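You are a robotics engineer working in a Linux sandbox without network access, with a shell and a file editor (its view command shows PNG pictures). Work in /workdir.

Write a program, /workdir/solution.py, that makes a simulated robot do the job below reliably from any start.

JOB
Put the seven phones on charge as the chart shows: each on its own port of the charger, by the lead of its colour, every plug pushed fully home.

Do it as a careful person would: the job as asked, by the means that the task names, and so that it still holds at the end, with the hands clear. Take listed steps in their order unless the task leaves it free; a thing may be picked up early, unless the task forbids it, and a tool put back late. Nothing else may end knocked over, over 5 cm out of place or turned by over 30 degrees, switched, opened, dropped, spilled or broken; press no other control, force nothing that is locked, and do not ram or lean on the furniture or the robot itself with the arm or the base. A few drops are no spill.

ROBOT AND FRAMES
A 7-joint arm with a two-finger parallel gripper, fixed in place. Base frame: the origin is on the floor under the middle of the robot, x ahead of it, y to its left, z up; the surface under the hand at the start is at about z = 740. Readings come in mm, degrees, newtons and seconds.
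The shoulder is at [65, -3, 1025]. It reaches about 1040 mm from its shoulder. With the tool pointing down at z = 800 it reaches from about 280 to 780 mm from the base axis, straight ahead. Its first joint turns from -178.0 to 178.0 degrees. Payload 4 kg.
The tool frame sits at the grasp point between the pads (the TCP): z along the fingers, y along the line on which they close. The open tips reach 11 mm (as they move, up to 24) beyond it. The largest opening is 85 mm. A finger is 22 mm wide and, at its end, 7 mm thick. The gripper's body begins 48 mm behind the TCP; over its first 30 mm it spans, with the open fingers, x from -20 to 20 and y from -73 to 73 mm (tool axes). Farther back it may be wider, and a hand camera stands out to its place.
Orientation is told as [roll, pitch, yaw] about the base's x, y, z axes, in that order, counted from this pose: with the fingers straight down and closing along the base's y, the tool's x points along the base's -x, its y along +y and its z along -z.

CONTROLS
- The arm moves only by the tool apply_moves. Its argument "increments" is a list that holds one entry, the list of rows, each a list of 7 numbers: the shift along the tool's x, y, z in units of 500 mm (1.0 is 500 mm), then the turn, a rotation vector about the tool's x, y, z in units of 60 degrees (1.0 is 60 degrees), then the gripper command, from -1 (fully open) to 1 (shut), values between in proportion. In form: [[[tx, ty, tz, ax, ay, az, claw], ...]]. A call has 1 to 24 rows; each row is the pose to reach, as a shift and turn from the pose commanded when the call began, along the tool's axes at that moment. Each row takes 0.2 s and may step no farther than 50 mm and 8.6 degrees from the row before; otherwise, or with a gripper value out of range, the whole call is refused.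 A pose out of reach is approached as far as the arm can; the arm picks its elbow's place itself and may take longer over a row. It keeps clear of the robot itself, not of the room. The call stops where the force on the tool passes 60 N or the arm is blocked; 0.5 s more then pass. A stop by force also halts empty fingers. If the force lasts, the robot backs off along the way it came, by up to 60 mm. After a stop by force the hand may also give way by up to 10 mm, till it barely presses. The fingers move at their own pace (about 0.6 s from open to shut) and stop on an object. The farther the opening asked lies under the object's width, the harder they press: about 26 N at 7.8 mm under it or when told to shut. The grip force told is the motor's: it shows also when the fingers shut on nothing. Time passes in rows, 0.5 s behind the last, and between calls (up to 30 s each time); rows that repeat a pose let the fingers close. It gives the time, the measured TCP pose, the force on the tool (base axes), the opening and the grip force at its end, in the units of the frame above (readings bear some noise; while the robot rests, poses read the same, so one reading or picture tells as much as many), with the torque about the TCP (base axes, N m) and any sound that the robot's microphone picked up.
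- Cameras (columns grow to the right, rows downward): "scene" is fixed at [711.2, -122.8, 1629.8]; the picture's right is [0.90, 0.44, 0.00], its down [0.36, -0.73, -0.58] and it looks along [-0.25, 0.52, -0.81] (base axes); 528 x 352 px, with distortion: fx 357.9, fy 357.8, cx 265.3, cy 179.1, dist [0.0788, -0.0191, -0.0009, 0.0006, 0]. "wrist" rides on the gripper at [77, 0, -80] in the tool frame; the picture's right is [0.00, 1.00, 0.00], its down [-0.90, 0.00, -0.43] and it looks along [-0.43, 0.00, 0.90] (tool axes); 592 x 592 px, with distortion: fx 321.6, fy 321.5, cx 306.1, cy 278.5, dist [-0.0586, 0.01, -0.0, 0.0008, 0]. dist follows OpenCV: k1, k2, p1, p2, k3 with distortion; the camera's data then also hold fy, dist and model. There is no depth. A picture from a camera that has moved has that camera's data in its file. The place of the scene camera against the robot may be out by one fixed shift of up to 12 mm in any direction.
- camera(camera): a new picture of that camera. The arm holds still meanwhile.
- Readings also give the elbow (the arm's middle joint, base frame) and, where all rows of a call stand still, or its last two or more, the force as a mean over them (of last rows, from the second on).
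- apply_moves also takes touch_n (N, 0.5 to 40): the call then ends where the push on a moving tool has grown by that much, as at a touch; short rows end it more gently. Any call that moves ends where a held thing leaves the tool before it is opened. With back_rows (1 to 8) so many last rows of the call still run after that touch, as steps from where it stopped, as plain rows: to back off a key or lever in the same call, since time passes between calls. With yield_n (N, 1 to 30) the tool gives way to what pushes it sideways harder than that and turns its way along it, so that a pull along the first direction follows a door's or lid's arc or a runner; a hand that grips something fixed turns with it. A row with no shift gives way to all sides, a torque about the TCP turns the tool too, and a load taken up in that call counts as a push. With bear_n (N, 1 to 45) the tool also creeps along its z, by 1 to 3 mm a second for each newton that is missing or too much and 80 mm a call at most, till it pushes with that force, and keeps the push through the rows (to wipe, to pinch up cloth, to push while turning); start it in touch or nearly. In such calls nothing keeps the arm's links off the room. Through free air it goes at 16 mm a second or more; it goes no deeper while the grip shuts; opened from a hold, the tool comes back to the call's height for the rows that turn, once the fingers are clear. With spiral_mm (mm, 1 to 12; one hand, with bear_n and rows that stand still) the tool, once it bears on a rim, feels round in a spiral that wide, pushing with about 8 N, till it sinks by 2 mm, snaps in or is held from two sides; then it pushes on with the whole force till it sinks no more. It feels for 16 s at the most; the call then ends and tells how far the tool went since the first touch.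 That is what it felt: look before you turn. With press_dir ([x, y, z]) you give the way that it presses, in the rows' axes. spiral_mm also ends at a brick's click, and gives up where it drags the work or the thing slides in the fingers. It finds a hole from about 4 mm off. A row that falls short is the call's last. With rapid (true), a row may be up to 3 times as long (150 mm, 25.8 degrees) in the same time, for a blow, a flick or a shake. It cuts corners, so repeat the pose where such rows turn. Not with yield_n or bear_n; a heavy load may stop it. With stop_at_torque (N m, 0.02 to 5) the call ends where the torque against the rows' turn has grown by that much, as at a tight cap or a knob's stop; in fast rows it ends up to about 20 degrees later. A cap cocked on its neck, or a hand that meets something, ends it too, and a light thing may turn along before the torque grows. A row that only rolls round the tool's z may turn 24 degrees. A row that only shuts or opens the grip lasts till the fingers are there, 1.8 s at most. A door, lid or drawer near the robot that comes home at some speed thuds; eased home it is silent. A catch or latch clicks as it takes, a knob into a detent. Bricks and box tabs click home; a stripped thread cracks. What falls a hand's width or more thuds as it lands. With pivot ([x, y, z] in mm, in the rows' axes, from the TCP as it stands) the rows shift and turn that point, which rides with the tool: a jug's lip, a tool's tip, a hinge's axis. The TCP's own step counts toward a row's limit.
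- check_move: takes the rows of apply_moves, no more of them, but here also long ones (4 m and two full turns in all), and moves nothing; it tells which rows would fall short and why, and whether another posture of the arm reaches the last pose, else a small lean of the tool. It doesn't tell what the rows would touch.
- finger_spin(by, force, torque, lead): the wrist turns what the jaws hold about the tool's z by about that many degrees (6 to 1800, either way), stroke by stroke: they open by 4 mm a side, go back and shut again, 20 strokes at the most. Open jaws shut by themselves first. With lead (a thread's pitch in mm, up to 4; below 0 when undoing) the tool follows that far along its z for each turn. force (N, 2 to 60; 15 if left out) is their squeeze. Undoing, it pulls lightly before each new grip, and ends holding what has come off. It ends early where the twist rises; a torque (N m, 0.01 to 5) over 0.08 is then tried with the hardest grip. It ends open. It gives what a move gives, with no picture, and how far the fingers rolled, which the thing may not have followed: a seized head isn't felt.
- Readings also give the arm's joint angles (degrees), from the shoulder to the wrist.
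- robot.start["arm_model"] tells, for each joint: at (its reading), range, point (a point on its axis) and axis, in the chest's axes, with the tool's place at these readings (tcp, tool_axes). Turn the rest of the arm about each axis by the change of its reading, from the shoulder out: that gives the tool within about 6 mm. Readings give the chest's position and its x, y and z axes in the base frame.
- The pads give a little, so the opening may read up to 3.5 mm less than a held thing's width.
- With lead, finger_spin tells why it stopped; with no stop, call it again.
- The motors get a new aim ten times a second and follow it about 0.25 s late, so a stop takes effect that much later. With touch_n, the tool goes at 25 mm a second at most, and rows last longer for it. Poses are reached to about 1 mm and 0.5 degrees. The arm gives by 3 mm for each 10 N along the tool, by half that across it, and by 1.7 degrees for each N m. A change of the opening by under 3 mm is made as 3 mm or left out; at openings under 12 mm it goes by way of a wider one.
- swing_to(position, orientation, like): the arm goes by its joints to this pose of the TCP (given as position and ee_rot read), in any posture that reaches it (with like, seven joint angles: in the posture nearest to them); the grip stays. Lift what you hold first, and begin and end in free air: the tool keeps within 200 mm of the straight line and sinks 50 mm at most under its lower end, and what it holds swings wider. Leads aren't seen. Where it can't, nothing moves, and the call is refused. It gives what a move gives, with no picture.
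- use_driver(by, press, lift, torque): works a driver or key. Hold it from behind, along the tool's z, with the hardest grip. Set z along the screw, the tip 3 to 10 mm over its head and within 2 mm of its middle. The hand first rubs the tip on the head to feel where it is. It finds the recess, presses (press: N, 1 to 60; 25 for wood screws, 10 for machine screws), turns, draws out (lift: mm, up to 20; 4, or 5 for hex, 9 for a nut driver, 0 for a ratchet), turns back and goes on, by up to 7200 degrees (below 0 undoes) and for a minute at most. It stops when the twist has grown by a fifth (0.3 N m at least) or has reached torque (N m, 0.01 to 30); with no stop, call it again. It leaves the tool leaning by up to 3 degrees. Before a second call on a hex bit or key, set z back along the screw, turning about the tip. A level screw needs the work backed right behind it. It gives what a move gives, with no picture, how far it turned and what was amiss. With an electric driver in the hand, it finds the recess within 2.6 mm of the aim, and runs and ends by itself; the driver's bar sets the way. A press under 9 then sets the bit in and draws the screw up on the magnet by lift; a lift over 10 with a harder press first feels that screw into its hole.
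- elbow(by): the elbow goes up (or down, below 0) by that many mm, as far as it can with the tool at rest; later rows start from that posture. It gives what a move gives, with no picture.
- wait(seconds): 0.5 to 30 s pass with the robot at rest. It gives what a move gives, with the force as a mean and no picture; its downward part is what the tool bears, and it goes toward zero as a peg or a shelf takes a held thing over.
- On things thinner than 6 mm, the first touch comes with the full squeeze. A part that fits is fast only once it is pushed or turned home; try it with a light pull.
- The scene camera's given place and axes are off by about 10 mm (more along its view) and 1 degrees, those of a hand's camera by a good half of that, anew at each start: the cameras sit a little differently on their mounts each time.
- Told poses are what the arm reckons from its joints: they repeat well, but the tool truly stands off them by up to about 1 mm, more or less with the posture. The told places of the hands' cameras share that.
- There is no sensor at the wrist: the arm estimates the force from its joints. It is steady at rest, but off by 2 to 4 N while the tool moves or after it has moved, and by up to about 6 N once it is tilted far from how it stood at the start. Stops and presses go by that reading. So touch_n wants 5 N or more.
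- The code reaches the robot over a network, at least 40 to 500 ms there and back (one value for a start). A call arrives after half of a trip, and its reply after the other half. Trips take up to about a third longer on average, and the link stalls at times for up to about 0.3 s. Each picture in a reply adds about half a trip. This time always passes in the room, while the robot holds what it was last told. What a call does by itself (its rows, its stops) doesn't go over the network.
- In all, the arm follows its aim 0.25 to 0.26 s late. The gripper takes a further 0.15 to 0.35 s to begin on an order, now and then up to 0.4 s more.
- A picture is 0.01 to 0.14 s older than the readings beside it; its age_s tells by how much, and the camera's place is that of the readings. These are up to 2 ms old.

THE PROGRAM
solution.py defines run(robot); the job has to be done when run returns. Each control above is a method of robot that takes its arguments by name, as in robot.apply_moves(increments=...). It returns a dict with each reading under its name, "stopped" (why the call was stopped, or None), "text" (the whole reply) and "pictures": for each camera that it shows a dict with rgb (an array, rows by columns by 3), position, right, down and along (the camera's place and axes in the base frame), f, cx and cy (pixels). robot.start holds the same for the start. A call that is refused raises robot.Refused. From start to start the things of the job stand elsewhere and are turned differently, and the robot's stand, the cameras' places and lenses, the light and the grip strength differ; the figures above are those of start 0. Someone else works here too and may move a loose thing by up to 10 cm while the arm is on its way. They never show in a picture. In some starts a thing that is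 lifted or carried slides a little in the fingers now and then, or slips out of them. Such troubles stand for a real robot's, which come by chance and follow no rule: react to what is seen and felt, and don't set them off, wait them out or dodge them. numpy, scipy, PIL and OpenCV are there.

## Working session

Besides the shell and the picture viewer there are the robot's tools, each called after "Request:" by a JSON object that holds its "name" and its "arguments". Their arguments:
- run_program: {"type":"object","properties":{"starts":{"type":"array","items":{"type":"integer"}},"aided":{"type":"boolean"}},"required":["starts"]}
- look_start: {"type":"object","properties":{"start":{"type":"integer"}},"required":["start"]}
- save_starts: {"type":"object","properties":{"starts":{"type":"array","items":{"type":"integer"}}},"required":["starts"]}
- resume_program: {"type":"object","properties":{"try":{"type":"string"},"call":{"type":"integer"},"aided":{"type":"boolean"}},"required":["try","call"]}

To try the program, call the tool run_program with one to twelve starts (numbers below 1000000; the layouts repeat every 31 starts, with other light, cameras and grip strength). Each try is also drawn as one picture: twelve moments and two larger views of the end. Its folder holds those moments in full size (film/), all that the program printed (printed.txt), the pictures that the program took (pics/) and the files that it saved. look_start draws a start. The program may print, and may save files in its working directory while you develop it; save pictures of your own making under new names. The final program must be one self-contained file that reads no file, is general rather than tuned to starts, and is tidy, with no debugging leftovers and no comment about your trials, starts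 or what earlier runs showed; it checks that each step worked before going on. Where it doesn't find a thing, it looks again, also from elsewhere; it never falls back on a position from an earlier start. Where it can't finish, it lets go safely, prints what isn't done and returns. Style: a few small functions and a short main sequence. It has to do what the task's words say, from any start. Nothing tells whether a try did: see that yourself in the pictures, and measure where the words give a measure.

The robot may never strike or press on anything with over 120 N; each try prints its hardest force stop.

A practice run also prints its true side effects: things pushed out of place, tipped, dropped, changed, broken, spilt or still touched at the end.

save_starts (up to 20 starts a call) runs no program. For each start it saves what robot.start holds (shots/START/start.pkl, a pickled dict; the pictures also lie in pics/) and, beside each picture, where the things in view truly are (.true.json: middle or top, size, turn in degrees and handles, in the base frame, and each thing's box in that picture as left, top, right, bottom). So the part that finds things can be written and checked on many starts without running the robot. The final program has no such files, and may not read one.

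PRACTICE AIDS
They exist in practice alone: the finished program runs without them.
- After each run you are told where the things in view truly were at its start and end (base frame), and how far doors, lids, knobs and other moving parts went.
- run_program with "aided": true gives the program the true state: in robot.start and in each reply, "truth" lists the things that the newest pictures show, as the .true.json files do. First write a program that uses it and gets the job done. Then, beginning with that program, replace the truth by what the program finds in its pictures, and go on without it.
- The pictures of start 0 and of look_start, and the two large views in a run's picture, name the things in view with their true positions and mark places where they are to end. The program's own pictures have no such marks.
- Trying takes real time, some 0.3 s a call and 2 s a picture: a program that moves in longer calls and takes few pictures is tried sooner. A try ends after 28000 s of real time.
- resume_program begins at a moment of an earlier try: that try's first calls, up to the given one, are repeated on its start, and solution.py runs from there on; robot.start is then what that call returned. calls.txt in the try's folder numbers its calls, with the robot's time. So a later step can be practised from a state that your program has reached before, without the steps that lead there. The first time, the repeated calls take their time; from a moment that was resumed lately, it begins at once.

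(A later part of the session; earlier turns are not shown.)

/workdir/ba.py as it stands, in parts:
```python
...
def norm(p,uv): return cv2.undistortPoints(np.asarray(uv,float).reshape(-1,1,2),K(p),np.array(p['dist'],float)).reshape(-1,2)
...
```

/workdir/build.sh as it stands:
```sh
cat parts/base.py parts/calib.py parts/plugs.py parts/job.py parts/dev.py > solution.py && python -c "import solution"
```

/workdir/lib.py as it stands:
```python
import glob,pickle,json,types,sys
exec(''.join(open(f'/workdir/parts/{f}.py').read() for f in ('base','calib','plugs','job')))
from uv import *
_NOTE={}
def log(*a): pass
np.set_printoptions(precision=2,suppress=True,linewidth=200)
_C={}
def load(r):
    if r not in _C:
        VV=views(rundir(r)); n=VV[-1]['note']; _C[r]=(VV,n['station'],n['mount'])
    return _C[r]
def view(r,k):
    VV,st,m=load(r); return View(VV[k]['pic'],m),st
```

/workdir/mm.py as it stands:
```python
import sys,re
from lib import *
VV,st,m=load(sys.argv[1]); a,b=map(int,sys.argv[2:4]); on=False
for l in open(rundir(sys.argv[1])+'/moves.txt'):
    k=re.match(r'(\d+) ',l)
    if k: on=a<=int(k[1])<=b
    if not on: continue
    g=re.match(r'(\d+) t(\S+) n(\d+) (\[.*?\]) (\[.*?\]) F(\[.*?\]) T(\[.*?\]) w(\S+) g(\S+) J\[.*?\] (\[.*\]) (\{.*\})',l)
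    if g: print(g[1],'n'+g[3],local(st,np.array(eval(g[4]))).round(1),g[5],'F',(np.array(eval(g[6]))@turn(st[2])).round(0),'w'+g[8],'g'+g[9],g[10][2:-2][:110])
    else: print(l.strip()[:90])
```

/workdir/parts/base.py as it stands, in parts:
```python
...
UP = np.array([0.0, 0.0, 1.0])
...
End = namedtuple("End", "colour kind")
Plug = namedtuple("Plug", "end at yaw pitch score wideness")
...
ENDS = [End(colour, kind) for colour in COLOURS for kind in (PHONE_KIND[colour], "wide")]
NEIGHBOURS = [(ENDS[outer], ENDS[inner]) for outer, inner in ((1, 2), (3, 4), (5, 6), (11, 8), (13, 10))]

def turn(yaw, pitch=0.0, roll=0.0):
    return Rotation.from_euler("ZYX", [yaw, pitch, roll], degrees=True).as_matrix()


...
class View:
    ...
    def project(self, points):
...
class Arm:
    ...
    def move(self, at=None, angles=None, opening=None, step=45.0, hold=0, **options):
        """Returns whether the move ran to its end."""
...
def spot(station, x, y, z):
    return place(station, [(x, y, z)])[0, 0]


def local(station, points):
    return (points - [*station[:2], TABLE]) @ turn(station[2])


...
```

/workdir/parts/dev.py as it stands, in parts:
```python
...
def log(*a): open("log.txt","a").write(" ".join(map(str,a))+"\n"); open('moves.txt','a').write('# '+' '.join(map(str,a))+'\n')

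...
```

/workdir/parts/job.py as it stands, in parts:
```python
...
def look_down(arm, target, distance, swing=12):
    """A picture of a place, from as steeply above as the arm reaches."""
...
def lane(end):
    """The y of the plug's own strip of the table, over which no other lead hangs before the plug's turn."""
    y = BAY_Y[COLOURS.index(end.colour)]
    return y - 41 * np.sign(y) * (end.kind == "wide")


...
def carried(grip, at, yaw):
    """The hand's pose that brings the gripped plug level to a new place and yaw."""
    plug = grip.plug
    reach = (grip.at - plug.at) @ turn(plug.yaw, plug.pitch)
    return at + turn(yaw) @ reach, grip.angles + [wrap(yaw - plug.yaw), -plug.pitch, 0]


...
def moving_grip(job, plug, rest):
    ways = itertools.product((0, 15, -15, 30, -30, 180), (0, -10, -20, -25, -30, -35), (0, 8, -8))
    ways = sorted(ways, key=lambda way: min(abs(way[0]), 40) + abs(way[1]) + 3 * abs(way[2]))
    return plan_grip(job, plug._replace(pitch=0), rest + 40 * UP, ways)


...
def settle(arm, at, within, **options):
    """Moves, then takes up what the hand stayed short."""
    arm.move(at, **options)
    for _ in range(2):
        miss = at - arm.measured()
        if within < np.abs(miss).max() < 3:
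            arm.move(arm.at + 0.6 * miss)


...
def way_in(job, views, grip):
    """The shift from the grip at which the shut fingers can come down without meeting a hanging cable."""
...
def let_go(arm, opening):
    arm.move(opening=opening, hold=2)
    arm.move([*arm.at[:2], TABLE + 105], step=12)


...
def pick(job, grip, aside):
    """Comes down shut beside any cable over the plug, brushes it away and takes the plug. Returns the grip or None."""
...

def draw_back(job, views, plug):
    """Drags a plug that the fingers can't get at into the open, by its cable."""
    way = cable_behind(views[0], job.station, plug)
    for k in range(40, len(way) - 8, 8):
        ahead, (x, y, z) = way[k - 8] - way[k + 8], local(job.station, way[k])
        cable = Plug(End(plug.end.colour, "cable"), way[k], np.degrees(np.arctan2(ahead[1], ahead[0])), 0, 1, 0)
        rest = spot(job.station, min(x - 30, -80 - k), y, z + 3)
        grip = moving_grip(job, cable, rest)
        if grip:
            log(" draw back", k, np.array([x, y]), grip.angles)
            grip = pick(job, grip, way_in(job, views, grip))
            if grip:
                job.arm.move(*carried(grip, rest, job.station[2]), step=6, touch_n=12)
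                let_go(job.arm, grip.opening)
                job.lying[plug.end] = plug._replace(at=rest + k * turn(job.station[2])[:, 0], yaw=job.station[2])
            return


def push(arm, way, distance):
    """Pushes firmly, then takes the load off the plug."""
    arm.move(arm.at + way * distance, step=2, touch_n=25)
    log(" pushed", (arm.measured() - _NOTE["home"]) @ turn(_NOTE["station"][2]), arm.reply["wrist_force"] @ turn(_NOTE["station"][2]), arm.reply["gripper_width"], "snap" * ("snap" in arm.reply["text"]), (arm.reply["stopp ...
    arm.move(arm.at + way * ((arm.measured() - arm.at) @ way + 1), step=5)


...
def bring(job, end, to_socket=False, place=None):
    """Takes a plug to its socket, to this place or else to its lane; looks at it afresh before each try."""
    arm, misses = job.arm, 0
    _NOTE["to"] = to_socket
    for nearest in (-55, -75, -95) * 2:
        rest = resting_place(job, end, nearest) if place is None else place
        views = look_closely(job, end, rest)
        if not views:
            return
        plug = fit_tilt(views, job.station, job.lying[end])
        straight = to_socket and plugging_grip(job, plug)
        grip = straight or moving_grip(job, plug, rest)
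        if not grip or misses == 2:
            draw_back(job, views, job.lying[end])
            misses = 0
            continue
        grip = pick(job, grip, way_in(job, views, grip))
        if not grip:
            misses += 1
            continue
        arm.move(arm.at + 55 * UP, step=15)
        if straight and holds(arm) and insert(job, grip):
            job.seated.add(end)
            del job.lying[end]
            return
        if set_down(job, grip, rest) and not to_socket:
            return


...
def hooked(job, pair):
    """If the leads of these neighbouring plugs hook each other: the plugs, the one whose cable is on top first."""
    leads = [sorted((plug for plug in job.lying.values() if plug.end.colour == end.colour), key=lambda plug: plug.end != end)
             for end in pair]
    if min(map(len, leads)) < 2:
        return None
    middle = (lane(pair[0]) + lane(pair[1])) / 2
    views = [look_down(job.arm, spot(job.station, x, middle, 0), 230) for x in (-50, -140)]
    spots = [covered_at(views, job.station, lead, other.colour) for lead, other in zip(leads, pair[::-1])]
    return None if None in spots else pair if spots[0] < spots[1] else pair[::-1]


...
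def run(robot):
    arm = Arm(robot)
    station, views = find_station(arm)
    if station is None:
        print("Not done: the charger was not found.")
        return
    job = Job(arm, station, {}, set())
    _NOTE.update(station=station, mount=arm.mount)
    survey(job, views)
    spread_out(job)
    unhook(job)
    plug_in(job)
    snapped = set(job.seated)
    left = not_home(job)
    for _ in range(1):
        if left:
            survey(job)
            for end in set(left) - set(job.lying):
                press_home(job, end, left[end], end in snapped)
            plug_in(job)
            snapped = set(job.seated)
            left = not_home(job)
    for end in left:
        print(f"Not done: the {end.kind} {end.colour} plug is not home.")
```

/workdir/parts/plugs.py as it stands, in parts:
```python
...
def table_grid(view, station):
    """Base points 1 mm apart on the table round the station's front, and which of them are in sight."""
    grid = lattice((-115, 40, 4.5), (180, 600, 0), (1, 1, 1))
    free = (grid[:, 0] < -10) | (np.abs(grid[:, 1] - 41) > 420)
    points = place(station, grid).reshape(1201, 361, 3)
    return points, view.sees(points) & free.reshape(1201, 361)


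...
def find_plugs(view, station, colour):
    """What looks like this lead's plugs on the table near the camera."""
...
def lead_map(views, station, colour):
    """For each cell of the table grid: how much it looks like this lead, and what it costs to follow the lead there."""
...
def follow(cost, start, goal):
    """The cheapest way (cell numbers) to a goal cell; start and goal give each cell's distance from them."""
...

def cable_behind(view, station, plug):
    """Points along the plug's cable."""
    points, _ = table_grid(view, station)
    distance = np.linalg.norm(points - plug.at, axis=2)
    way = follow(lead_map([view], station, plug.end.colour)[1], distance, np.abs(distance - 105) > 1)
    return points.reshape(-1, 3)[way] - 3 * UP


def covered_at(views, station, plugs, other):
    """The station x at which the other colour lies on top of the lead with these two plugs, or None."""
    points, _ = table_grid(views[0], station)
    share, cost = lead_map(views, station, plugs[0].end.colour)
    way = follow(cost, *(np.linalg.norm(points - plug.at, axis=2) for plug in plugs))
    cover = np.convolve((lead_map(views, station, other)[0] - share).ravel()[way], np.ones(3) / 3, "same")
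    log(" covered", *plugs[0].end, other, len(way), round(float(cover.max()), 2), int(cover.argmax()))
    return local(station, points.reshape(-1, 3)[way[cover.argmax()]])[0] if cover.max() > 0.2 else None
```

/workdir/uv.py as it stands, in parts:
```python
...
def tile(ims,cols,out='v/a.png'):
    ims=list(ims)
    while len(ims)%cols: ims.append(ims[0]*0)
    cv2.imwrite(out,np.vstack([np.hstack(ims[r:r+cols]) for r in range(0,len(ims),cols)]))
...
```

View /workdir/v/a.png

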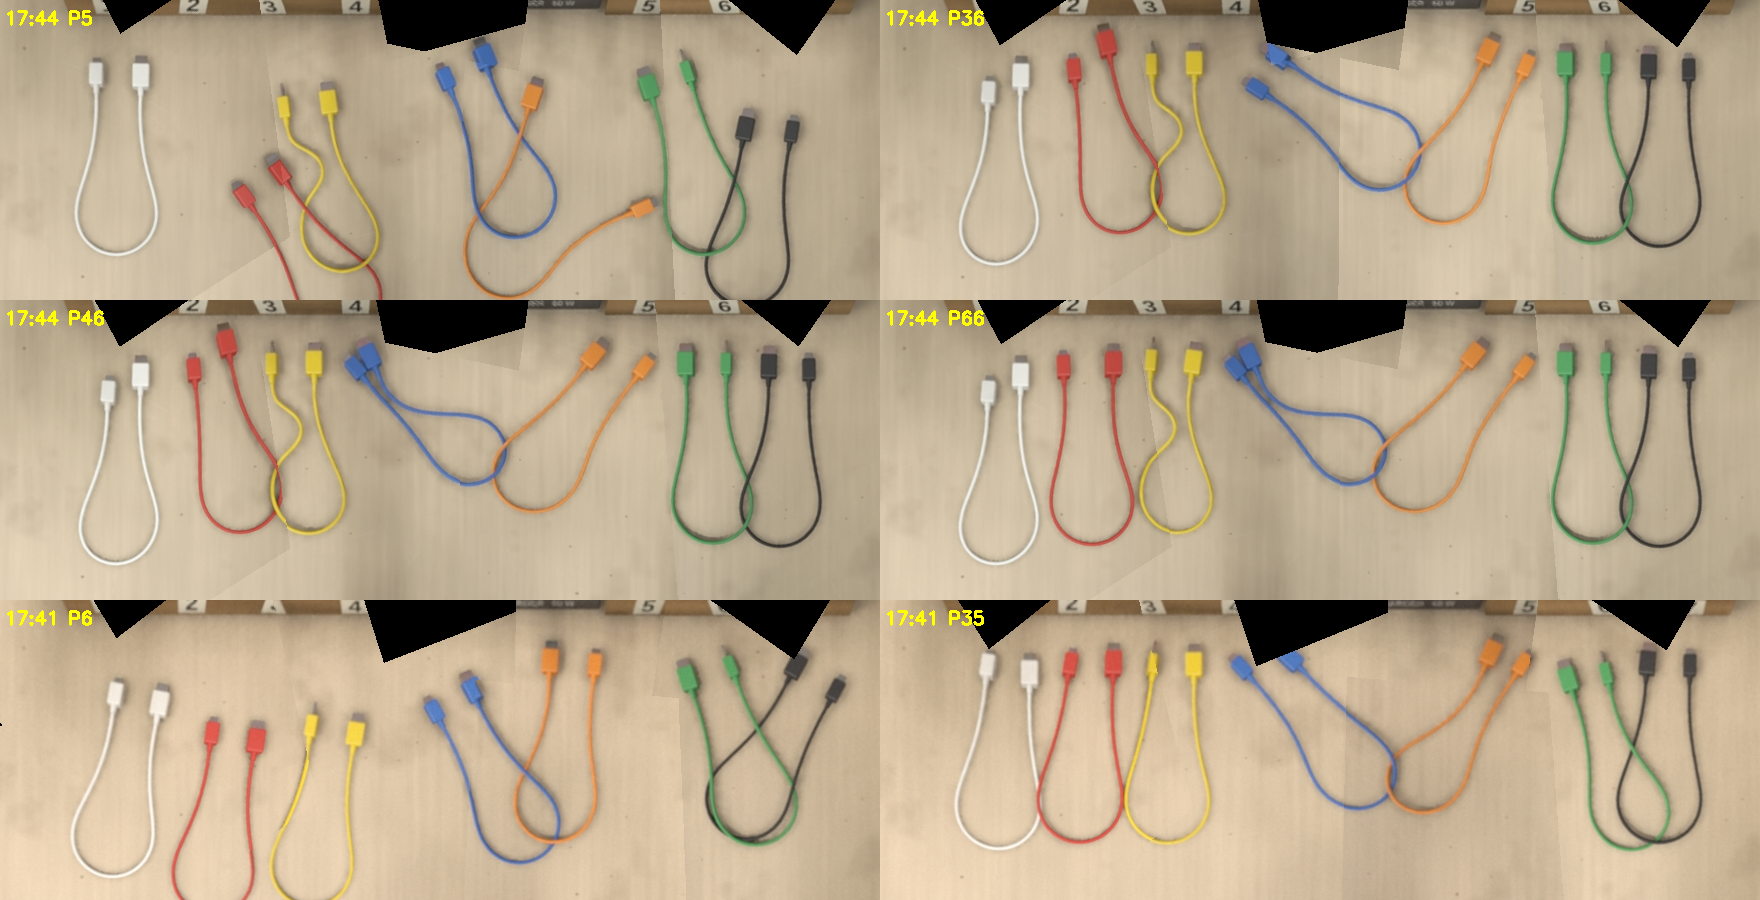

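```bash
cd /workdir && python mm.py 17:44 841 850 | cut -c1-130; python lc.py 17:44 845 852; python - <<'E'
import glob,re,numpy as np
T=[];F=[]
for d in glob.glob('runs/017*'):
    for l in open(d+'/log.txt'):
        if l.startswith(' felt'):
            v=list(map(float,re.findall(r'-?\d+\.\d*',l))); (T if 'True' in l else F).append((v[0],v[3]))
print(len(T),np.percentile(T,[0,10,50,90,100],axis=0).T,F)
E
```

```text
841 n2 [-44.8 164.4  36.8] [0.1, 0.0, 78.8] F [ 1. -0. -1.] w0.0 g24.1 
842 n1 [-44.7 164.3  36.8] [0.1, 0.0, 78.8] F [ 1. -0. -1.] w24.0 g0.0 mean force: [0.99, 0.92, -0.59]
843 n2 [-44.6 164.7  32.2] [0.2, 0.0, 78.8] F [-0. -1.  3.] w24.0 g0.5 
#  lower 0 [1.28 0.67 3.59]
844 n1 [-44.9 164.8  36.4] [0.1, 0.0, 78.9] F [ 0.  0. -2.] w24.0 g0.0 
845 n7 [-77.  143.8  36.6] [0.1, 0.0, 78.8] F [ 1.  1. -1.] w24.0 g0.1 
846 n2 [-76.3 143.8  29.3] [0.1, 0.0, 78.8] F [ 1. -0. -1.] w24.0 g0.0 
#  lower -38 [0.93 0.77 0.69]
847 n10 [-45.  164.7  29.3] [0.1, 0.0, 78.9] F [-0.  0.  0.] w24.0 g0.5 
848 n1 [-46.  164.8  29.2] [0.1, 0.0, 78.8] F [ 0. -0. -1.] w24.0 g0.1 
#  down [ 0.28 -0.23  0.59] [0.1, 0.1, -1.2]
849 n4 [-45.4 164.5  32.4] [0.2, -0.2, 78.8] F [1. 1. 0.] w0.0 g23.6 mean force: [-0.07, -0.53, 2.86]', 'stops so far: 1, the hard
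#  shut [ 0.88 -0.03  3.79] 0.0 23.6
850 n3 [-44.5 164.3  32.1] [0.1, -0.2, 78.8] F [1. 1. 0.] w24.0 g0.0 mean force: [0.02, 1.1, 0.1]', 'stops so far: 1, the hardest 
17:44 141:bluW. -42,167,34 way0,-8 low(0:3.6) low(-38:0.7) w0.0
79 [[ 1.85   2.758  3.37   4.108  4.61 ]
 [-5.52  -5.02  -2.76  -0.92   1.27 ]] [(1.09, 0.1), (1.89, -1.1), (1.69, -0.7), (-0.91, 1.41), (-1.19, -0.49), (-1.19, -0.28), (2.21, 1.2)]
```

```bash
cd /workdir && python - <<'E'
s=open('parts/base.py').read()
s=s.replace("in ((1, 2), (3, 4), (5, 6), (11, 8), (13, 10))]","in ((7, 9), (5, 6), (3, 4), (1, 2), (11, 8), (13, 10))]")
open('parts/base.py','w').write(s)
s=open('parts/plugs.py').read()
a=s.index("def cable_behind"); b=s.index("def covered_at")
s=s[:a]+'''def cable_holds(view, station, plug):
    """Stretches of the plug's cable to take it by; the nearest and freest come first."""
    points, cost = table_grid(view, station)[0].reshape(-1, 3), lead_map([view], station, plug.end.colour)[1]
    distance = np.linalg.norm(points - plug.at, axis=1)
    way = follow(cost, distance, np.abs(distance - 110) > 1)
    bother = cv2.blur(np.float32(cost < 0.6), (29, 29)).ravel() + distance / 600
    for k in sorted(range(32, len(way) - 7, 6), key=lambda k: bother[way[k]]):
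        x, y, _ = points[way[k - 7]] - points[way[k + 7]]
        yield Plug(End(plug.end.colour, "cable"), points[way[k]] - 3 * UP, np.degrees(np.arctan2(y, x)), 0, 1, 0)


'''+s[b:]
open('parts/plugs.py','w').write(s)
s=open('parts/job.py').read()
s=s.replace('''    return y - 41 * np.sign(y) * (end.kind == "wide")''','''    return y - np.sign(y) * (41 if abs(y) > 145 else 100) * (end.kind == "wide")''')
a=s.index("def draw_back"); b=s.index("def push(")
s=s[:a]+'''def draw_back(job, views, plug):
    """Drags a plug that the fingers can't get at into the open, by its cable."""
    for cable in cable_holds(views[0], job.station, plug):
        (x, y, z), length = local(job.station, cable.at), np.linalg.norm(cable.at - plug.at)
        rest = spot(job.station, min(x - 35, -80 - length), y, z + 3)
        grip = moving_grip(job, cable, rest)
        if grip:
            log(" draw back", round(length), np.array([x, y]), grip.angles)
            grip = pick(job, grip, way_in(job, views, grip))
            if grip:
                job.arm.move(*carried(grip, rest, job.station[2]), step=6, touch_n=12)
                let_go(job.arm, grip.opening)
                job.lying[plug.end] = plug._replace(at=rest + length * turn(job.station[2])[:, 0], yaw=job.station[2])
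            return


def hemmed_in(job, plug):
    gaps = [(other.at - plug.at) @ turn(plug.yaw) for other in job.lying.values() if other.end != plug.end]
    return any(-26 < x < 17 and abs(y) < 21 for x, y, _ in gaps)


'''+s[b:]
s=s.replace('''    arm, misses = job.arm, 0
''','''    arm, misses, drawn = job.arm, 0, False
''')
s=s.replace('''        if not grip or misses == 2:
            draw_back(job, views, job.lying[end])
            misses = 0
''','''        if not grip or misses == 2 or (hemmed_in(job, plug) and not drawn):
            draw_back(job, views, job.lying[end])
            misses, drawn = 0, True
''')
s=s.replace('''    views = [look_down(job.arm, spot(job.station, x, middle, 0), 230) for x in (-50, -140)]
''','''    aims = ((-50, 2 * lane(pair[0]) - middle), (-140, middle), (-50, 2 * lane(pair[1]) - middle))
    views = [look_down(job.arm, spot(job.station, x, y, 0), 230) for x, y in aims]
''')
s=s.replace("    for _ in range(1):\n        if left:","    for _ in range(2):\n        if left:")
open('parts/job.py','w').write(s)
E
sh build.sh; cat > t5.py <<'E'
from lib import *
ims=[]
for r,k,c in (('17:44',134,'blue'),('17:44',141,'blue'),('17:44',162,'blue'),('16:15',71,'orange'),('16:15',127,'blue'),('16:15',137,'yellow')):
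    v,st=view(r,k); P=sorted(find_plugs(v,st,c),key=lambda p:-p.wideness-(p.score>.7))[0]
    H=list(cable_holds(v,st,P)); im=v.rgb[:,:,::-1].copy()
    for n,h in enumerate(H):
        u=v.project(h.at).astype(int); w=v.project(h.at+turn(h.yaw)@[0,8,0]).astype(int)
        cv2.line(im,tuple(2*u-w),tuple(w),(255,0,255) if n==0 else (255,255,0),2 if n==0 else 1)
    ims.append(cv2.resize(cv2.flip(im,-1)[180:592,100:480],None,fx=.75,fy=.75))
tile(ims,6)
E
python t5.py
```

```text
(no output)
```

View /workdir/v/a.png

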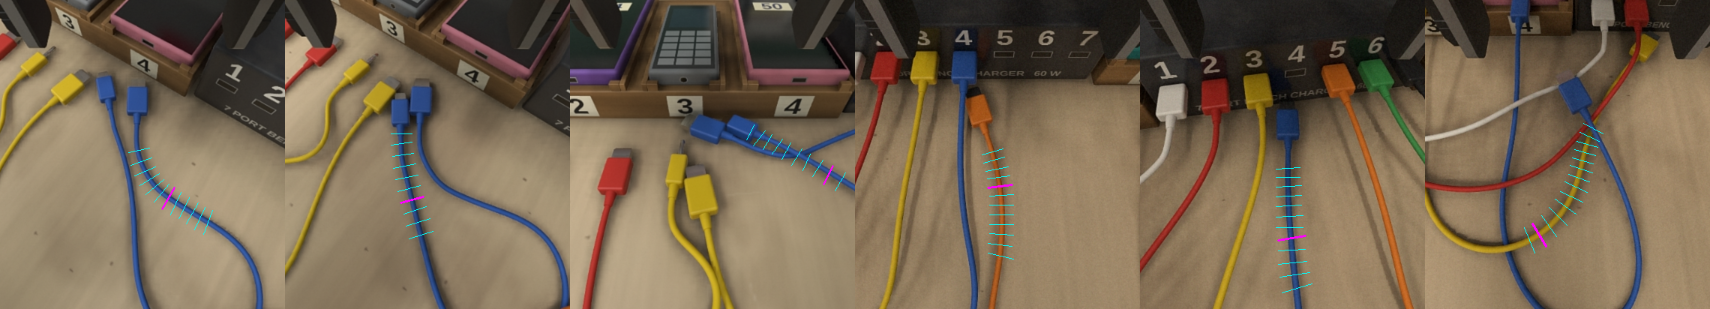

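Request:
{"name": "run_program", "arguments": {"starts": [44,16,17,18,19,20,21,22,23,24,26,27]}}

```text
start 44: the program ran to its end; ended at 1872 s after 1216 calls; force stops 0; side effects: none; picture: runs/018_start44/film.png
truly, at the start (base frame, mm): white phone lead middle [34.0, 634.0, 742.0]; wide white plug middle [125.0, 691.0, 744.0], turned -46.0 degrees; small white plug middle [95.0, 722.0, 744.0], turned -46.0 degrees; red phone lead middle [117.0, 426.0, 743.0]; wide red plug middle [156.0, 525.0, 745.0], turned -9.0 degrees; small red plug middle [113.0, 534.0, 744.0], turned -10.0 degrees; yellow phone lead middle [173.0, 468.0, 744.0]; wide yellow plug middle [240.0, 540.0, 744.0], turned -37.0 degrees; round yellow plug middle [207.0, 569.0, 744.0], turned -37.0 degrees; blue phone lead middle [319.0, 371.0, 743.0]; wide blue plug middle [381.0, 462.0, 744.0], turned -23.0 degrees; small blue plug middle [338.0, 473.0, 744.0], turned -22.0 degrees; orange phone lead middle [287.0, 313.0, 743.0]; wide orange plug middle [388.0, 399.0, 745.0], turned -63.0 degrees; small orange plug middle [386.0, 245.0, 744.0], turned -111.0 degrees; green phone lead middle [445.0, 223.0, 743.0]
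truly, at the end (base frame, mm): white phone lead middle [206.0, 598.0, 766.0]; wide white plug middle [363.0, 534.0, 777.0], turned -45.0 degrees; small white plug middle [143.0, 753.0, 777.0], turned -45.0 degrees; red phone lead middle [232.0, 546.0, 758.0]; wide red plug middle [382.0, 515.0, 777.0], turned -45.0 degrees; small red plug middle [201.0, 696.0, 777.0], turned -44.0 degrees; yellow phone lead middle [271.0, 499.0, 759.0]; wide yellow plug middle [401.0, 496.0, 777.0], turned -45.0 degrees; round yellow plug middle [262.0, 639.0, 777.0], turned -44.0 degrees; blue phone lead middle [300.0, 454.0, 758.0]; wide blue plug middle [420.0, 477.0, 777.0], turned -45.0 degrees; small blue plug middle [318.0, 579.0, 777.0], turned -45.0 degrees; orange phone lead middle [405.0, 347.0, 758.0]; wide orange plug middle [439.0, 458.0, 777.0], turned -45.0 degrees; small orange plug middle [523.0, 374.0, 777.0], turned -45.0 degrees; green phone lead middle [450.0, 307.0, 759.0]

start 16: the program ran to its end; ended at 1528 s after 814 calls; force stops 0; side effects: none; picture: runs/018_start16/film.png
truly, at the start (base frame, mm): white phone lead middle [7.0, 504.0, 741.0]; wide white plug middle [100.0, 558.0, 744.0], turned -48.0 degrees; small white plug middle [70.0, 590.0, 744.0], turned -48.0 degrees; red phone lead middle [177.0, 521.0, 742.0]; wide red plug middle [217.0, 629.0, 744.0], turned -16.0 degrees; small red plug middle [180.0, 618.0, 744.0], turned -12.0 degrees; yellow phone lead middle [206.0, 383.0, 742.0]; wide yellow plug middle [305.0, 465.0, 744.0], turned -49.0 degrees; round yellow plug middle [245.0, 457.0, 744.0], turned -52.0 degrees; blue phone lead middle [343.0, 338.0, 742.0]; wide blue plug middle [420.0,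 413.0, 744.0], turned -33.0 degrees; small blue plug middle [383.0, 437.0, 744.0], turned -33.0 degrees; orange phone lead middle [349.0, 214.0, 743.0]; wide orange plug middle [407.0, 332.0, 744.0], turned -34.0 degrees; small orange plug middle [420.0, 259.0, 744.0], turned -28.0 degrees; green phone lead middle [419.0, 165.0, 743.0]
truly, at the end (base frame, mm): white phone lead middle [242.0, 562.0, 767.0]; wide white plug middle [398.0, 499.0, 777.0], turned -45.0 degrees; small white plug middle [179.0, 718.0, 777.0], turned -45.0 degrees; red phone lead middle [267.0, 510.0, 759.0]; wide red plug middle [417.0, 479.0, 777.0], turned -46.0 degrees; small red plug middle [236.0, 660.0, 777.0], turned -45.0 degrees; yellow phone lead middle [297.0, 465.0, 758.0]; wide yellow plug middle [436.0, 460.0, 777.0], turned -45.0 degrees; blue phone lead middle [335.0, 419.0, 757.0]; wide blue plug middle [455.0, 441.0, 777.0], turned -45.0 degrees; orange phone lead middle [441.0, 311.0, 758.0]; wide orange plug middle [475.0, 422.0, 777.0], turned -45.0 degrees; small orange plug middle [558.0, 339.0, 777.0], turned -45.0 degrees; green phone lead middle [486.0, 271.0, 759.0]; wide green plug middle [493.0, 403.0, 777.0], turned -45.0 degrees; round green plug middle [619.0, 283.0, 777.0], turned -45.0 degrees

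start 17: the program ran to its end; ended at 1402 s after 873 calls; force stops 0; side effects: none; picture: runs/018_start17/film.png
truly, at the start (base frame, mm): white phone lead middle [-41.0, 659.0, 742.0]; wide white plug middle [65.0, 673.0, 744.0], turned -71.0 degrees; small white plug middle [51.0, 714.0, 744.0], turned -71.0 degrees; red phone lead middle [68.0, 602.0, 742.0]; wide red plug middle [174.0, 621.0, 744.0], turned -68.0 degrees; small red plug middle [158.0, 661.0, 744.0], turned -68.0 degrees; yellow phone lead middle [183.0, 497.0, 742.0]; wide yellow plug middle [255.0, 577.0, 744.0], turned -30.0 degrees; round yellow plug middle [218.0, 602.0, 744.0], turned -30.0 degrees; blue phone lead middle [260.0, 395.0, 743.0]; wide blue plug middle [345.0, 462.0, 744.0], turned -40.0 degrees; small blue plug middle [311.0, 490.0, 744.0], turned -40.0 degrees; orange phone lead middle [290.0, 331.0, 743.0]; wide orange plug middle [381.0, 386.0, 745.0], turned -70.0 degrees; small orange plug middle [397.0, 345.0, 744.0], turned -71.0 degrees; green phone lead middle [384.0, 266.0, 743.0]
truly, at the end (base frame, mm): white phone lead middle [171.0, 633.0, 767.0]; wide white plug middle [327.0, 569.0, 777.0], turned -45.0 degrees; small white plug middle [108.0, 789.0, 777.0], turned -45.0 degrees; red phone lead middle [196.0, 581.0, 760.0]; wide red plug middle [346.0, 550.0, 777.0], turned -45.0 degrees; small red plug middle [166.0, 731.0, 777.0], turned -45.0 degrees; yellow phone lead middle [227.0, 535.0, 759.0]; wide yellow plug middle [365.0, 531.0, 777.0], turned -45.0 degrees; round yellow plug middle [227.0, 675.0, 777.0], turned -45.0 degrees; blue phone lead middle [265.0, 490.0, 758.0]; wide blue plug middle [384.0, 512.0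, 777.0], turned -45.0 degrees; small blue plug middle [282.0, 615.0, 777.0], turned -45.0 degrees; orange phone lead middle [370.0, 382.0, 758.0]; wide orange plug middle [404.0, 493.0, 777.0], turned -45.0 degrees; small orange plug middle [487.0, 410.0, 777.0], turned -45.0 degrees; green phone lead middle [415.0, 342.0, 759.0]

start 18: the program ran to its end; ended at 1217 s after 727 calls; force stops 0; side effects: none; picture: runs/018_start18/film.png
truly, at the start (base frame, mm): white phone lead middle [531.0, 539.0, 742.0]; wide white plug middle [630.0, 498.0, 744.0], turned -100.0 degrees; small white plug middle [638.0, 542.0, 744.0], turned -100.0 degrees; red phone lead middle [510.0, 394.0, 742.0]; wide red plug middle [595.0, 328.0, 744.0], turned -116.0 degrees; small red plug middle [614.0, 367.0, 744.0], turned -116.0 degrees; yellow phone lead middle [459.0, 241.0, 742.0]; wide yellow plug middle [550.0, 182.0, 744.0], turned -111.0 degrees; round yellow plug middle [569.0, 222.0, 744.0], turned -111.0 degrees; blue phone lead middle [565.0, 148.0, 742.0]; wide blue plug middle [641.0, 187.0, 744.0], turned -86.0 degrees; small blue plug middle [638.0, 231.0, 744.0], turned -86.0 degrees; orange phone lead middle [505.0, 7.0, 742.0]; wide orange plug middle [601.0, 54.0, 744.0], turned -76.0 degrees; small orange plug middle [612.0, 12.0, 744.0], turned -76.0 degrees; green phone lead middle [526.0, -178.0, 743.0]
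truly, at the end (base frame, mm): white phone lead middle [618.0, 325.0, 767.0]; wide white plug middle [684.0, 171.0, 778.0], turned -90.0 degrees; small white plug middle [684.0, 480.0, 777.0], turned -89.0 degrees; red phone lead middle [599.0, 272.0, 760.0]; wide red plug middle [684.0, 144.0, 777.0], turned -90.0 degrees; small red plug middle [684.0, 399.0, 777.0], turned -90.0 degrees; yellow phone lead middle [589.0, 216.0, 758.0]; wide yellow plug middle [684.0, 117.0, 777.0], turned -90.0 degrees; round yellow plug middle [688.0, 316.0, 777.0], turned -89.0 degrees; blue phone lead middle [592.0, 135.0, 759.0]; wide blue plug middle [684.0, 90.0, 777.0], turned -90.0 degrees; small blue plug middle [684.0, 235.0, 777.0], turned -90.0 degrees; orange phone lead middle [582.0, 11.0, 758.0]; wide orange plug middle [684.0, 63.0, 777.0], turned -90.0 degrees; small orange plug middle [684.0, -56.0, 777.0], turned -90.0 degrees; green phone lead middle [585.0, -52.0, 759.0]

start 19: the program ran to its end; ended at 1110 s after 761 calls; force stops 0; side effects: none; picture: runs/018_start19/film.png
truly, at the start (base frame, mm): white phone lead middle [337.0, 465.0, 742.0]; wide white plug middle [437.0, 467.0, 744.0], turned -76.0 degrees; small white plug middle [442.0, 502.0, 744.0], turned -73.0 degrees; red phone lead middle [439.0, 389.0, 742.0]; wide red plug middle [546.0, 377.0, 744.0], turned -85.0 degrees; small red plug middle [542.0, 420.0, 744.0], turned -83.0 degrees; yellow phone lead middle [426.0, 293.0, 742.0]; wide yellow plug middle [526.0, 254.0, 744.0], turned -99.0 degrees; round yellow plug middle [537.0, 297.0, 744.0], turned -99.0 degrees; blue phone lead middle [400.0, 156.0, 742.0]; wide blue plug middle [503.0,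 128.0, 744.0], turned -93.0 degrees; small blue plug middle [506.0, 172.0, 744.0], turned -93.0 degrees; orange phone lead middle [431.0, -71.0, 743.0]; wide orange plug middle [532.0, -40.0, 744.0], turned -82.0 degrees; small orange plug middle [538.0, -84.0, 744.0], turned -82.0 degrees; green phone lead middle [334.0, -43.0, 742.0]
truly, at the end (base frame, mm): white phone lead middle [518.0, 326.0, 766.0]; wide white plug middle [584.0, 171.0, 777.0], turned -90.0 degrees; small white plug middle [584.0, 481.0, 777.0], turned -90.0 degrees; red phone lead middle [499.0, 271.0, 760.0]; wide red plug middle [584.0, 144.0, 777.0], turned -90.0 degrees; small red plug middle [584.0, 399.0, 777.0], turned -90.0 degrees; yellow phone lead middle [489.0, 216.0, 758.0]; wide yellow plug middle [584.0, 117.0, 777.0], turned -90.0 degrees; round yellow plug middle [588.0, 316.0, 777.0], turned -90.0 degrees; blue phone lead middle [483.0, 158.0, 758.0]; wide blue plug middle [584.0, 90.0, 777.0], turned -90.0 degrees; small blue plug middle [584.0, 234.0, 777.0], turned -90.0 degrees; orange phone lead middle [482.0, 11.0, 758.0]; wide orange plug middle [584.0, 63.0, 777.0], turned -90.0 degrees; small orange plug middle [584.0, -55.0, 777.0], turned -90.0 degrees; green phone lead middle [485.0, -51.0, 758.0]

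start 20: the program ran to its end; ended at 1102 s after 662 calls; force stops 0; side effects: none; picture: runs/018_start20/film.png
truly, at the start (base frame, mm): white phone lead middle [-21.0, 769.0, 742.0]; wide white plug middle [86.0, 764.0, 744.0], turned -80.0 degrees; small white plug middle [79.0, 808.0, 744.0], turned -80.0 degrees; red phone lead middle [80.0, 594.0, 742.0]; wide red plug middle [187.0, 602.0, 744.0], turned -74.0 degrees; small red plug middle [174.0, 644.0, 744.0], turned -74.0 degrees; yellow phone lead middle [184.0, 499.0, 742.0]; wide yellow plug middle [284.0, 539.0, 744.0], turned -56.0 degrees; round yellow plug middle [262.0, 577.0, 744.0], turned -56.0 degrees; blue phone lead middle [283.0, 391.0, 742.0]; wide blue plug middle [387.0, 418.0, 744.0], turned -64.0 degrees; small blue plug middle [368.0, 457.0, 744.0], turned -64.0 degrees; orange phone lead middle [292.0, 278.0, 742.0]; wide orange plug middle [345.0, 371.0, 744.0], turned -42.0 degrees; small orange plug middle [378.0, 342.0, 744.0], turned -42.0 degrees; green phone lead middle [422.0, 273.0, 742.0]
truly, at the end (base frame, mm): white phone lead middle [206.0, 598.0, 767.0]; wide white plug middle [363.0, 534.0, 777.0], turned -45.0 degrees; small white plug middle [143.0, 753.0, 777.0], turned -45.0 degrees; red phone lead middle [231.0, 545.0, 760.0]; wide red plug middle [382.0, 515.0, 777.0], turned -45.0 degrees; small red plug middle [201.0, 695.0, 777.0], turned -45.0 degrees; yellow phone lead middle [263.0, 499.0, 758.0]; wide yellow plug middle [401.0, 496.0, 777.0], turned -45.0 degrees; round yellow plug middle [262.0, 640.0, 777.0], turned -45.0 degrees; blue phone lead middle [300.0, 454.0, 758.0]; wide blue plug middle [420.0, 477.0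, 777.0], turned -45.0 degrees; small blue plug middle [318.0, 579.0, 777.0], turned -45.0 degrees; orange phone lead middle [405.0, 347.0, 759.0]; wide orange plug middle [439.0, 458.0, 777.0], turned -45.0 degrees; small orange plug middle [522.0, 374.0, 777.0], turned -45.0 degrees; green phone lead middle [450.0, 307.0, 758.0]

start 21: the program ran to its end; ended at 1240 s after 729 calls; force stops 0; side effects: none; picture: runs/018_start21/film.png
truly, at the start (base frame, mm): white phone lead middle [-14.0, 631.0, 742.0]; wide white plug middle [94.0, 638.0, 744.0], turned -74.0 degrees; small white plug middle [81.0, 680.0, 744.0], turned -74.0 degrees; red phone lead middle [107.0, 480.0, 742.0]; wide red plug middle [214.0, 494.0, 744.0], turned -70.0 degrees; small red plug middle [199.0, 536.0, 744.0], turned -70.0 degrees; yellow phone lead middle [186.0, 343.0, 742.0]; wide yellow plug middle [278.0, 398.0, 744.0], turned -47.0 degrees; round yellow plug middle [251.0, 433.0, 744.0], turned -47.0 degrees; blue phone lead middle [285.0, 348.0, 742.0]; wide blue plug middle [361.0, 416.0, 744.0], turned -49.0 degrees; small blue plug middle [332.0, 449.0, 744.0], turned -49.0 degrees; orange phone lead middle [385.0, 226.0, 743.0]; wide orange plug middle [416.0, 337.0, 744.0], turned -21.0 degrees; small orange plug middle [451.0, 302.0, 744.0], turned -26.0 degrees; green phone lead middle [411.0, 139.0, 743.0]
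truly, at the end (base frame, mm): white phone lead middle [206.0, 527.0, 766.0]; wide white plug middle [363.0, 463.0, 777.0], turned -45.0 degrees; small white plug middle [143.0, 683.0, 777.0], turned -45.0 degrees; red phone lead middle [232.0, 474.0, 760.0]; wide red plug middle [382.0, 444.0, 777.0], turned -45.0 degrees; small red plug middle [201.0, 625.0, 777.0], turned -45.0 degrees; yellow phone lead middle [263.0, 428.0, 758.0]; wide yellow plug middle [401.0, 425.0, 777.0], turned -45.0 degrees; round yellow plug middle [262.0, 569.0, 777.0], turned -45.0 degrees; blue phone lead middle [310.0, 377.0, 758.0]; wide blue plug middle [420.0, 406.0, 777.0], turned -45.0 degrees; small blue plug middle [318.0, 509.0, 777.0], turned -45.0 degrees; orange phone lead middle [406.0, 276.0, 758.0]; wide orange plug middle [439.0, 387.0, 777.0], turned -45.0 degrees; small orange plug middle [523.0, 304.0, 777.0], turned -45.0 degrees; green phone lead middle [450.0, 236.0, 758.0]

start 22: the program ran to its end; ended at 1420 s after 826 calls; force stops 0; side effects: none; picture: runs/018_start22/film.png
truly, at the start (base frame, mm): white phone lead middle [-33.0, 576.0, 742.0]; wide white plug middle [74.0, 567.0, 744.0], turned -83.0 degrees; small white plug middle [68.0, 611.0, 744.0], turned -83.0 degrees; red phone lead middle [92.0, 378.0, 742.0]; wide red plug middle [160.0, 462.0, 744.0], turned -27.0 degrees; small red plug middle [120.0, 481.0, 744.0], turned -27.0 degrees; yellow phone lead middle [290.0, 355.0, 743.0]; wide yellow plug middle [355.0, 439.0, 744.0], turned -27.0 degrees; round yellow plug middle [318.0, 462.0, 744.0], turned -28.0 degrees; blue phone lead middle [196.0, 332.0, 742.0]; wide blue plug middle [303.0,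 338.0, 744.0], turned -75.0 degrees; small blue plug middle [291.0, 380.0, 744.0], turned -75.0 degrees; orange phone lead middle [391.0, 204.0, 743.0]; wide orange plug middle [401.0, 308.0, 744.0], turned -20.0 degrees; small orange plug middle [445.0, 301.0, 744.0], turned -18.0 degrees; green phone lead middle [413.0, 185.0, 743.0]
truly, at the end (base frame, mm): white phone lead middle [206.0, 526.0, 767.0]; wide white plug middle [363.0, 463.0, 777.0], turned -45.0 degrees; small white plug middle [144.0, 682.0, 777.0], turned -45.0 degrees; red phone lead middle [232.0, 474.0, 760.0]; wide red plug middle [382.0, 444.0, 777.0], turned -45.0 degrees; small red plug middle [201.0, 625.0, 777.0], turned -45.0 degrees; yellow phone lead middle [264.0, 427.0, 758.0]; wide yellow plug middle [401.0, 425.0, 777.0], turned -45.0 degrees; round yellow plug middle [262.0, 569.0, 777.0], turned -44.0 degrees; blue phone lead middle [300.0, 384.0, 758.0]; wide blue plug middle [420.0, 406.0, 777.0], turned -45.0 degrees; small blue plug middle [317.0, 509.0, 777.0], turned -45.0 degrees; orange phone lead middle [405.0, 276.0, 758.0]; wide orange plug middle [439.0, 387.0, 777.0], turned -45.0 degrees; small orange plug middle [523.0, 304.0, 777.0], turned -45.0 degrees; green phone lead middle [451.0, 236.0, 759.0]

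start 23: the program ran to its end; ended at 1197 s after 802 calls; force stops 0; side effects: none; picture: runs/018_start23/film.png
truly, at the start (base frame, mm): white phone lead middle [30.0, 700.0, 742.0]; wide white plug middle [138.0, 701.0, 744.0], turned -78.0 degrees; small white plug middle [128.0, 744.0, 744.0], turned -78.0 degrees; red phone lead middle [164.0, 586.0, 743.0]; wide red plug middle [242.0, 655.0, 745.0], turned -37.0 degrees; small red plug middle [213.0, 685.0, 744.0], turned -33.0 degrees; yellow phone lead middle [190.0, 531.0, 743.0]; wide yellow plug middle [296.0, 557.0, 744.0], turned -62.0 degrees; round yellow plug middle [277.0, 597.0, 744.0], turned -64.0 degrees; blue phone lead middle [310.0, 419.0, 742.0]; wide blue plug middle [403.0, 474.0, 744.0], turned -47.0 degrees; small blue plug middle [373.0, 507.0, 744.0], turned -47.0 degrees; orange phone lead middle [349.0, 307.0, 742.0]; wide orange plug middle [427.0, 401.0, 744.0], turned -42.0 degrees; small orange plug middle [426.0, 353.0, 744.0], turned -44.0 degrees; green phone lead middle [468.0, 285.0, 742.0]
truly, at the end (base frame, mm): white phone lead middle [241.0, 633.0, 766.0]; wide white plug middle [398.0, 569.0, 777.0], turned -45.0 degrees; small white plug middle [179.0, 788.0, 777.0], turned -44.0 degrees; red phone lead middle [270.0, 579.0, 760.0]; wide red plug middle [417.0, 550.0, 777.0], turned -45.0 degrees; small red plug middle [237.0, 731.0, 777.0], turned -44.0 degrees; yellow phone lead middle [298.0, 534.0, 758.0]; wide yellow plug middle [436.0, 531.0, 777.0], turned -46.0 degrees; round yellow plug middle [298.0, 675.0, 777.0], turned -45.0 degrees; blue phone lead middle [335.0, 490.0, 758.0]; wide blue plug middle [455.0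, 512.0, 777.0], turned -45.0 degrees; small blue plug middle [353.0, 615.0, 777.0], turned -45.0 degrees; orange phone lead middle [441.0, 382.0, 759.0]; wide orange plug middle [475.0, 493.0, 777.0], turned -45.0 degrees; small orange plug middle [558.0, 410.0, 777.0], turned -45.0 degrees; green phone lead middle [486.0, 342.0, 759.0]

start 24: the program ran to its end; ended at 1085 s after 662 calls; force stops 0; side effects: none; picture: runs/018_start24/film.png
truly, at the start (base frame, mm): white phone lead middle [26.0, 736.0, 742.0]; wide white plug middle [127.0, 773.0, 744.0], turned -58.0 degrees; small white plug middle [103.0, 810.0, 744.0], turned -58.0 degrees; red phone lead middle [121.0, 502.0, 742.0]; wide red plug middle [184.0, 589.0, 744.0], turned -24.0 degrees; small red plug middle [143.0, 607.0, 744.0], turned -24.0 degrees; yellow phone lead middle [215.0, 499.0, 742.0]; wide yellow plug middle [289.0, 577.0, 744.0], turned -32.0 degrees; round yellow plug middle [253.0, 603.0, 744.0], turned -32.0 degrees; blue phone lead middle [281.0, 419.0, 742.0]; wide blue plug middle [347.0, 504.0, 744.0], turned -26.0 degrees; small blue plug middle [307.0, 523.0, 744.0], turned -26.0 degrees; orange phone lead middle [389.0, 322.0, 742.0]; wide orange plug middle [406.0, 428.0, 744.0], turned -21.0 degrees; small orange plug middle [447.0, 413.0, 744.0], turned -21.0 degrees; green phone lead middle [471.0, 218.0, 742.0]
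truly, at the end (base frame, mm): white phone lead middle [241.0, 633.0, 767.0]; wide white plug middle [398.0, 569.0, 777.0], turned -45.0 degrees; small white plug middle [179.0, 789.0, 777.0], turned -45.0 degrees; red phone lead middle [267.0, 581.0, 760.0]; wide red plug middle [417.0, 550.0, 777.0], turned -45.0 degrees; small red plug middle [237.0, 731.0, 777.0], turned -45.0 degrees; yellow phone lead middle [298.0, 535.0, 758.0]; wide yellow plug middle [436.0, 531.0, 777.0], turned -45.0 degrees; round yellow plug middle [298.0, 675.0, 777.0], turned -45.0 degrees; blue phone lead middle [336.0, 489.0, 758.0]; wide blue plug middle [455.0, 512.0, 777.0], turned -45.0 degrees; orange phone lead middle [440.0, 383.0, 759.0]; wide orange plug middle [474.0, 493.0, 777.0], turned -45.0 degrees; small orange plug middle [558.0, 410.0, 777.0], turned -45.0 degrees; green phone lead middle [477.0, 354.0, 760.0]; wide green plug middle [493.0, 474.0, 777.0], turned -45.0 degrees

start 26: the program ran to its end; ended at 1922 s after 1301 calls; force stops 0; side effects: none; picture: runs/018_start26/film.png
truly, at the start (base frame, mm): white phone lead middle [55.0, 605.0, 742.0]; wide white plug middle [118.0, 692.0, 744.0], turned -24.0 degrees; small white plug middle [78.0, 710.0, 744.0], turned -24.0 degrees; red phone lead middle [106.0, 480.0, 742.0]; wide red plug middle [173.0, 565.0, 744.0], turned -26.0 degrees; small red plug middle [134.0, 584.0, 744.0], turned -26.0 degrees; yellow phone lead middle [160.0, 410.0, 742.0]; wide yellow plug middle [235.0, 487.0, 744.0], turned -32.0 degrees; round yellow plug middle [199.0, 514.0, 744.0], turned -32.0 degrees; blue phone lead middle [300.0, 377.0, 744.0]; wide blue plug middle [346.0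, 483.0, 745.0], turned -14.0 degrees; small blue plug middle [306.0, 474.0, 744.0], turned -22.0 degrees; orange phone lead middle [322.0, 365.0, 743.0]; wide orange plug middle [408.0, 430.0, 744.0], turned -64.0 degrees; small orange plug middle [426.0, 389.0, 744.0], turned -61.0 degrees; green phone lead middle [353.0, 233.0, 743.0]
truly, at the end (base frame, mm): white phone lead middle [16.0, 673.0, 751.0]; wide white plug middle [70.0, 600.0, 744.0], turned -79.0 degrees; small white plug middle [144.0, 753.0, 777.0], turned -45.0 degrees; red phone lead middle [22.0, 523.0, 742.0]; wide red plug middle [118.0, 527.0, 744.0], turned -61.0 degrees; small red plug middle [111.0, 614.0, 744.0], turned -50.0 degrees; yellow phone lead middle [88.0, 501.0, 743.0]; wide yellow plug middle [184.0, 490.0, 744.0], turned -71.0 degrees; round yellow plug middle [194.0, 577.0, 744.0], turned -60.0 degrees; blue phone lead middle [307.0, 401.0, 742.0]; wide blue plug middle [391.0, 481.0, 744.0], turned -36.0 degrees; small blue plug middle [327.0, 505.0, 744.0], turned -30.0 degrees; orange phone lead middle [371.0, 302.0, 742.0]; wide orange plug middle [408.0, 399.0, 744.0], turned -44.0 degrees; small orange plug middle [491.0, 344.0, 744.0], turned -60.0 degrees; green phone lead middle [475.0, 168.0, 743.0]
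call limit

start 27: the program ran to its end; ended at 1152 s after 666 calls; force stops 0; side effects: none; picture: runs/018_start27/film.png
truly, at the start (base frame, mm): white phone lead middle [-9.0, 543.0, 742.0]; wide white plug middle [87.0, 592.0, 744.0], turned -51.0 degrees; small white plug middle [59.0, 626.0, 744.0], turned -51.0 degrees; red phone lead middle [78.0, 404.0, 742.0]; wide red plug middle [156.0, 479.0, 744.0], turned -34.0 degrees; small red plug middle [119.0, 503.0, 744.0], turned -34.0 degrees; yellow phone lead middle [232.0, 365.0, 742.0]; wide yellow plug middle [285.0, 458.0, 744.0], turned -17.0 degrees; round yellow plug middle [244.0, 475.0, 744.0], turned -17.0 degrees; blue phone lead middle [271.0, 259.0, 742.0]; wide blue plug middle [332.0, 352.0, 744.0], turned -29.0 degrees; small blue plug middle [296.0, 358.0, 744.0], turned -25.0 degrees; orange phone lead middle [331.0, 314.0, 746.0]; wide orange plug middle [417.0, 379.0, 744.0], turned -63.0 degrees; small orange plug middle [434.0, 339.0, 744.0], turned -66.0 degrees; green phone lead middle [332.0, 160.0, 742.0]
truly, at the end (base frame, mm): white phone lead middle [206.0, 527.0, 767.0]; wide white plug middle [363.0, 463.0, 777.0], turned -45.0 degrees; small white plug middle [143.0, 683.0, 777.0], turned -45.0 degrees; red phone lead middle [232.0, 475.0, 760.0]; wide red plug middle [382.0, 444.0, 777.0], turned -45.0 degrees; small red plug middle [201.0, 625.0, 777.0], turned -45.0 degrees; yellow phone lead middle [263.0, 429.0, 758.0]; wide yellow plug middle [401.0, 425.0, 777.0], turned -45.0 degrees; round yellow plug middle [262.0, 569.0, 777.0], turned -45.0 degrees; blue phone lead middle [300.0, 384.0, 758.0]; wide blue plug middle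 [420.0, 406.0, 777.0], turned -45.0 degrees; small blue plug middle [318.0, 509.0, 777.0], turned -45.0 degrees; orange phone lead middle [403.0, 279.0, 758.0]; wide orange plug middle [439.0, 387.0, 777.0], turned -45.0 degrees; small orange plug middle [523.0, 304.0, 776.0], turned -46.0 degrees; green phone lead middle [450.0, 237.0, 759.0]
```

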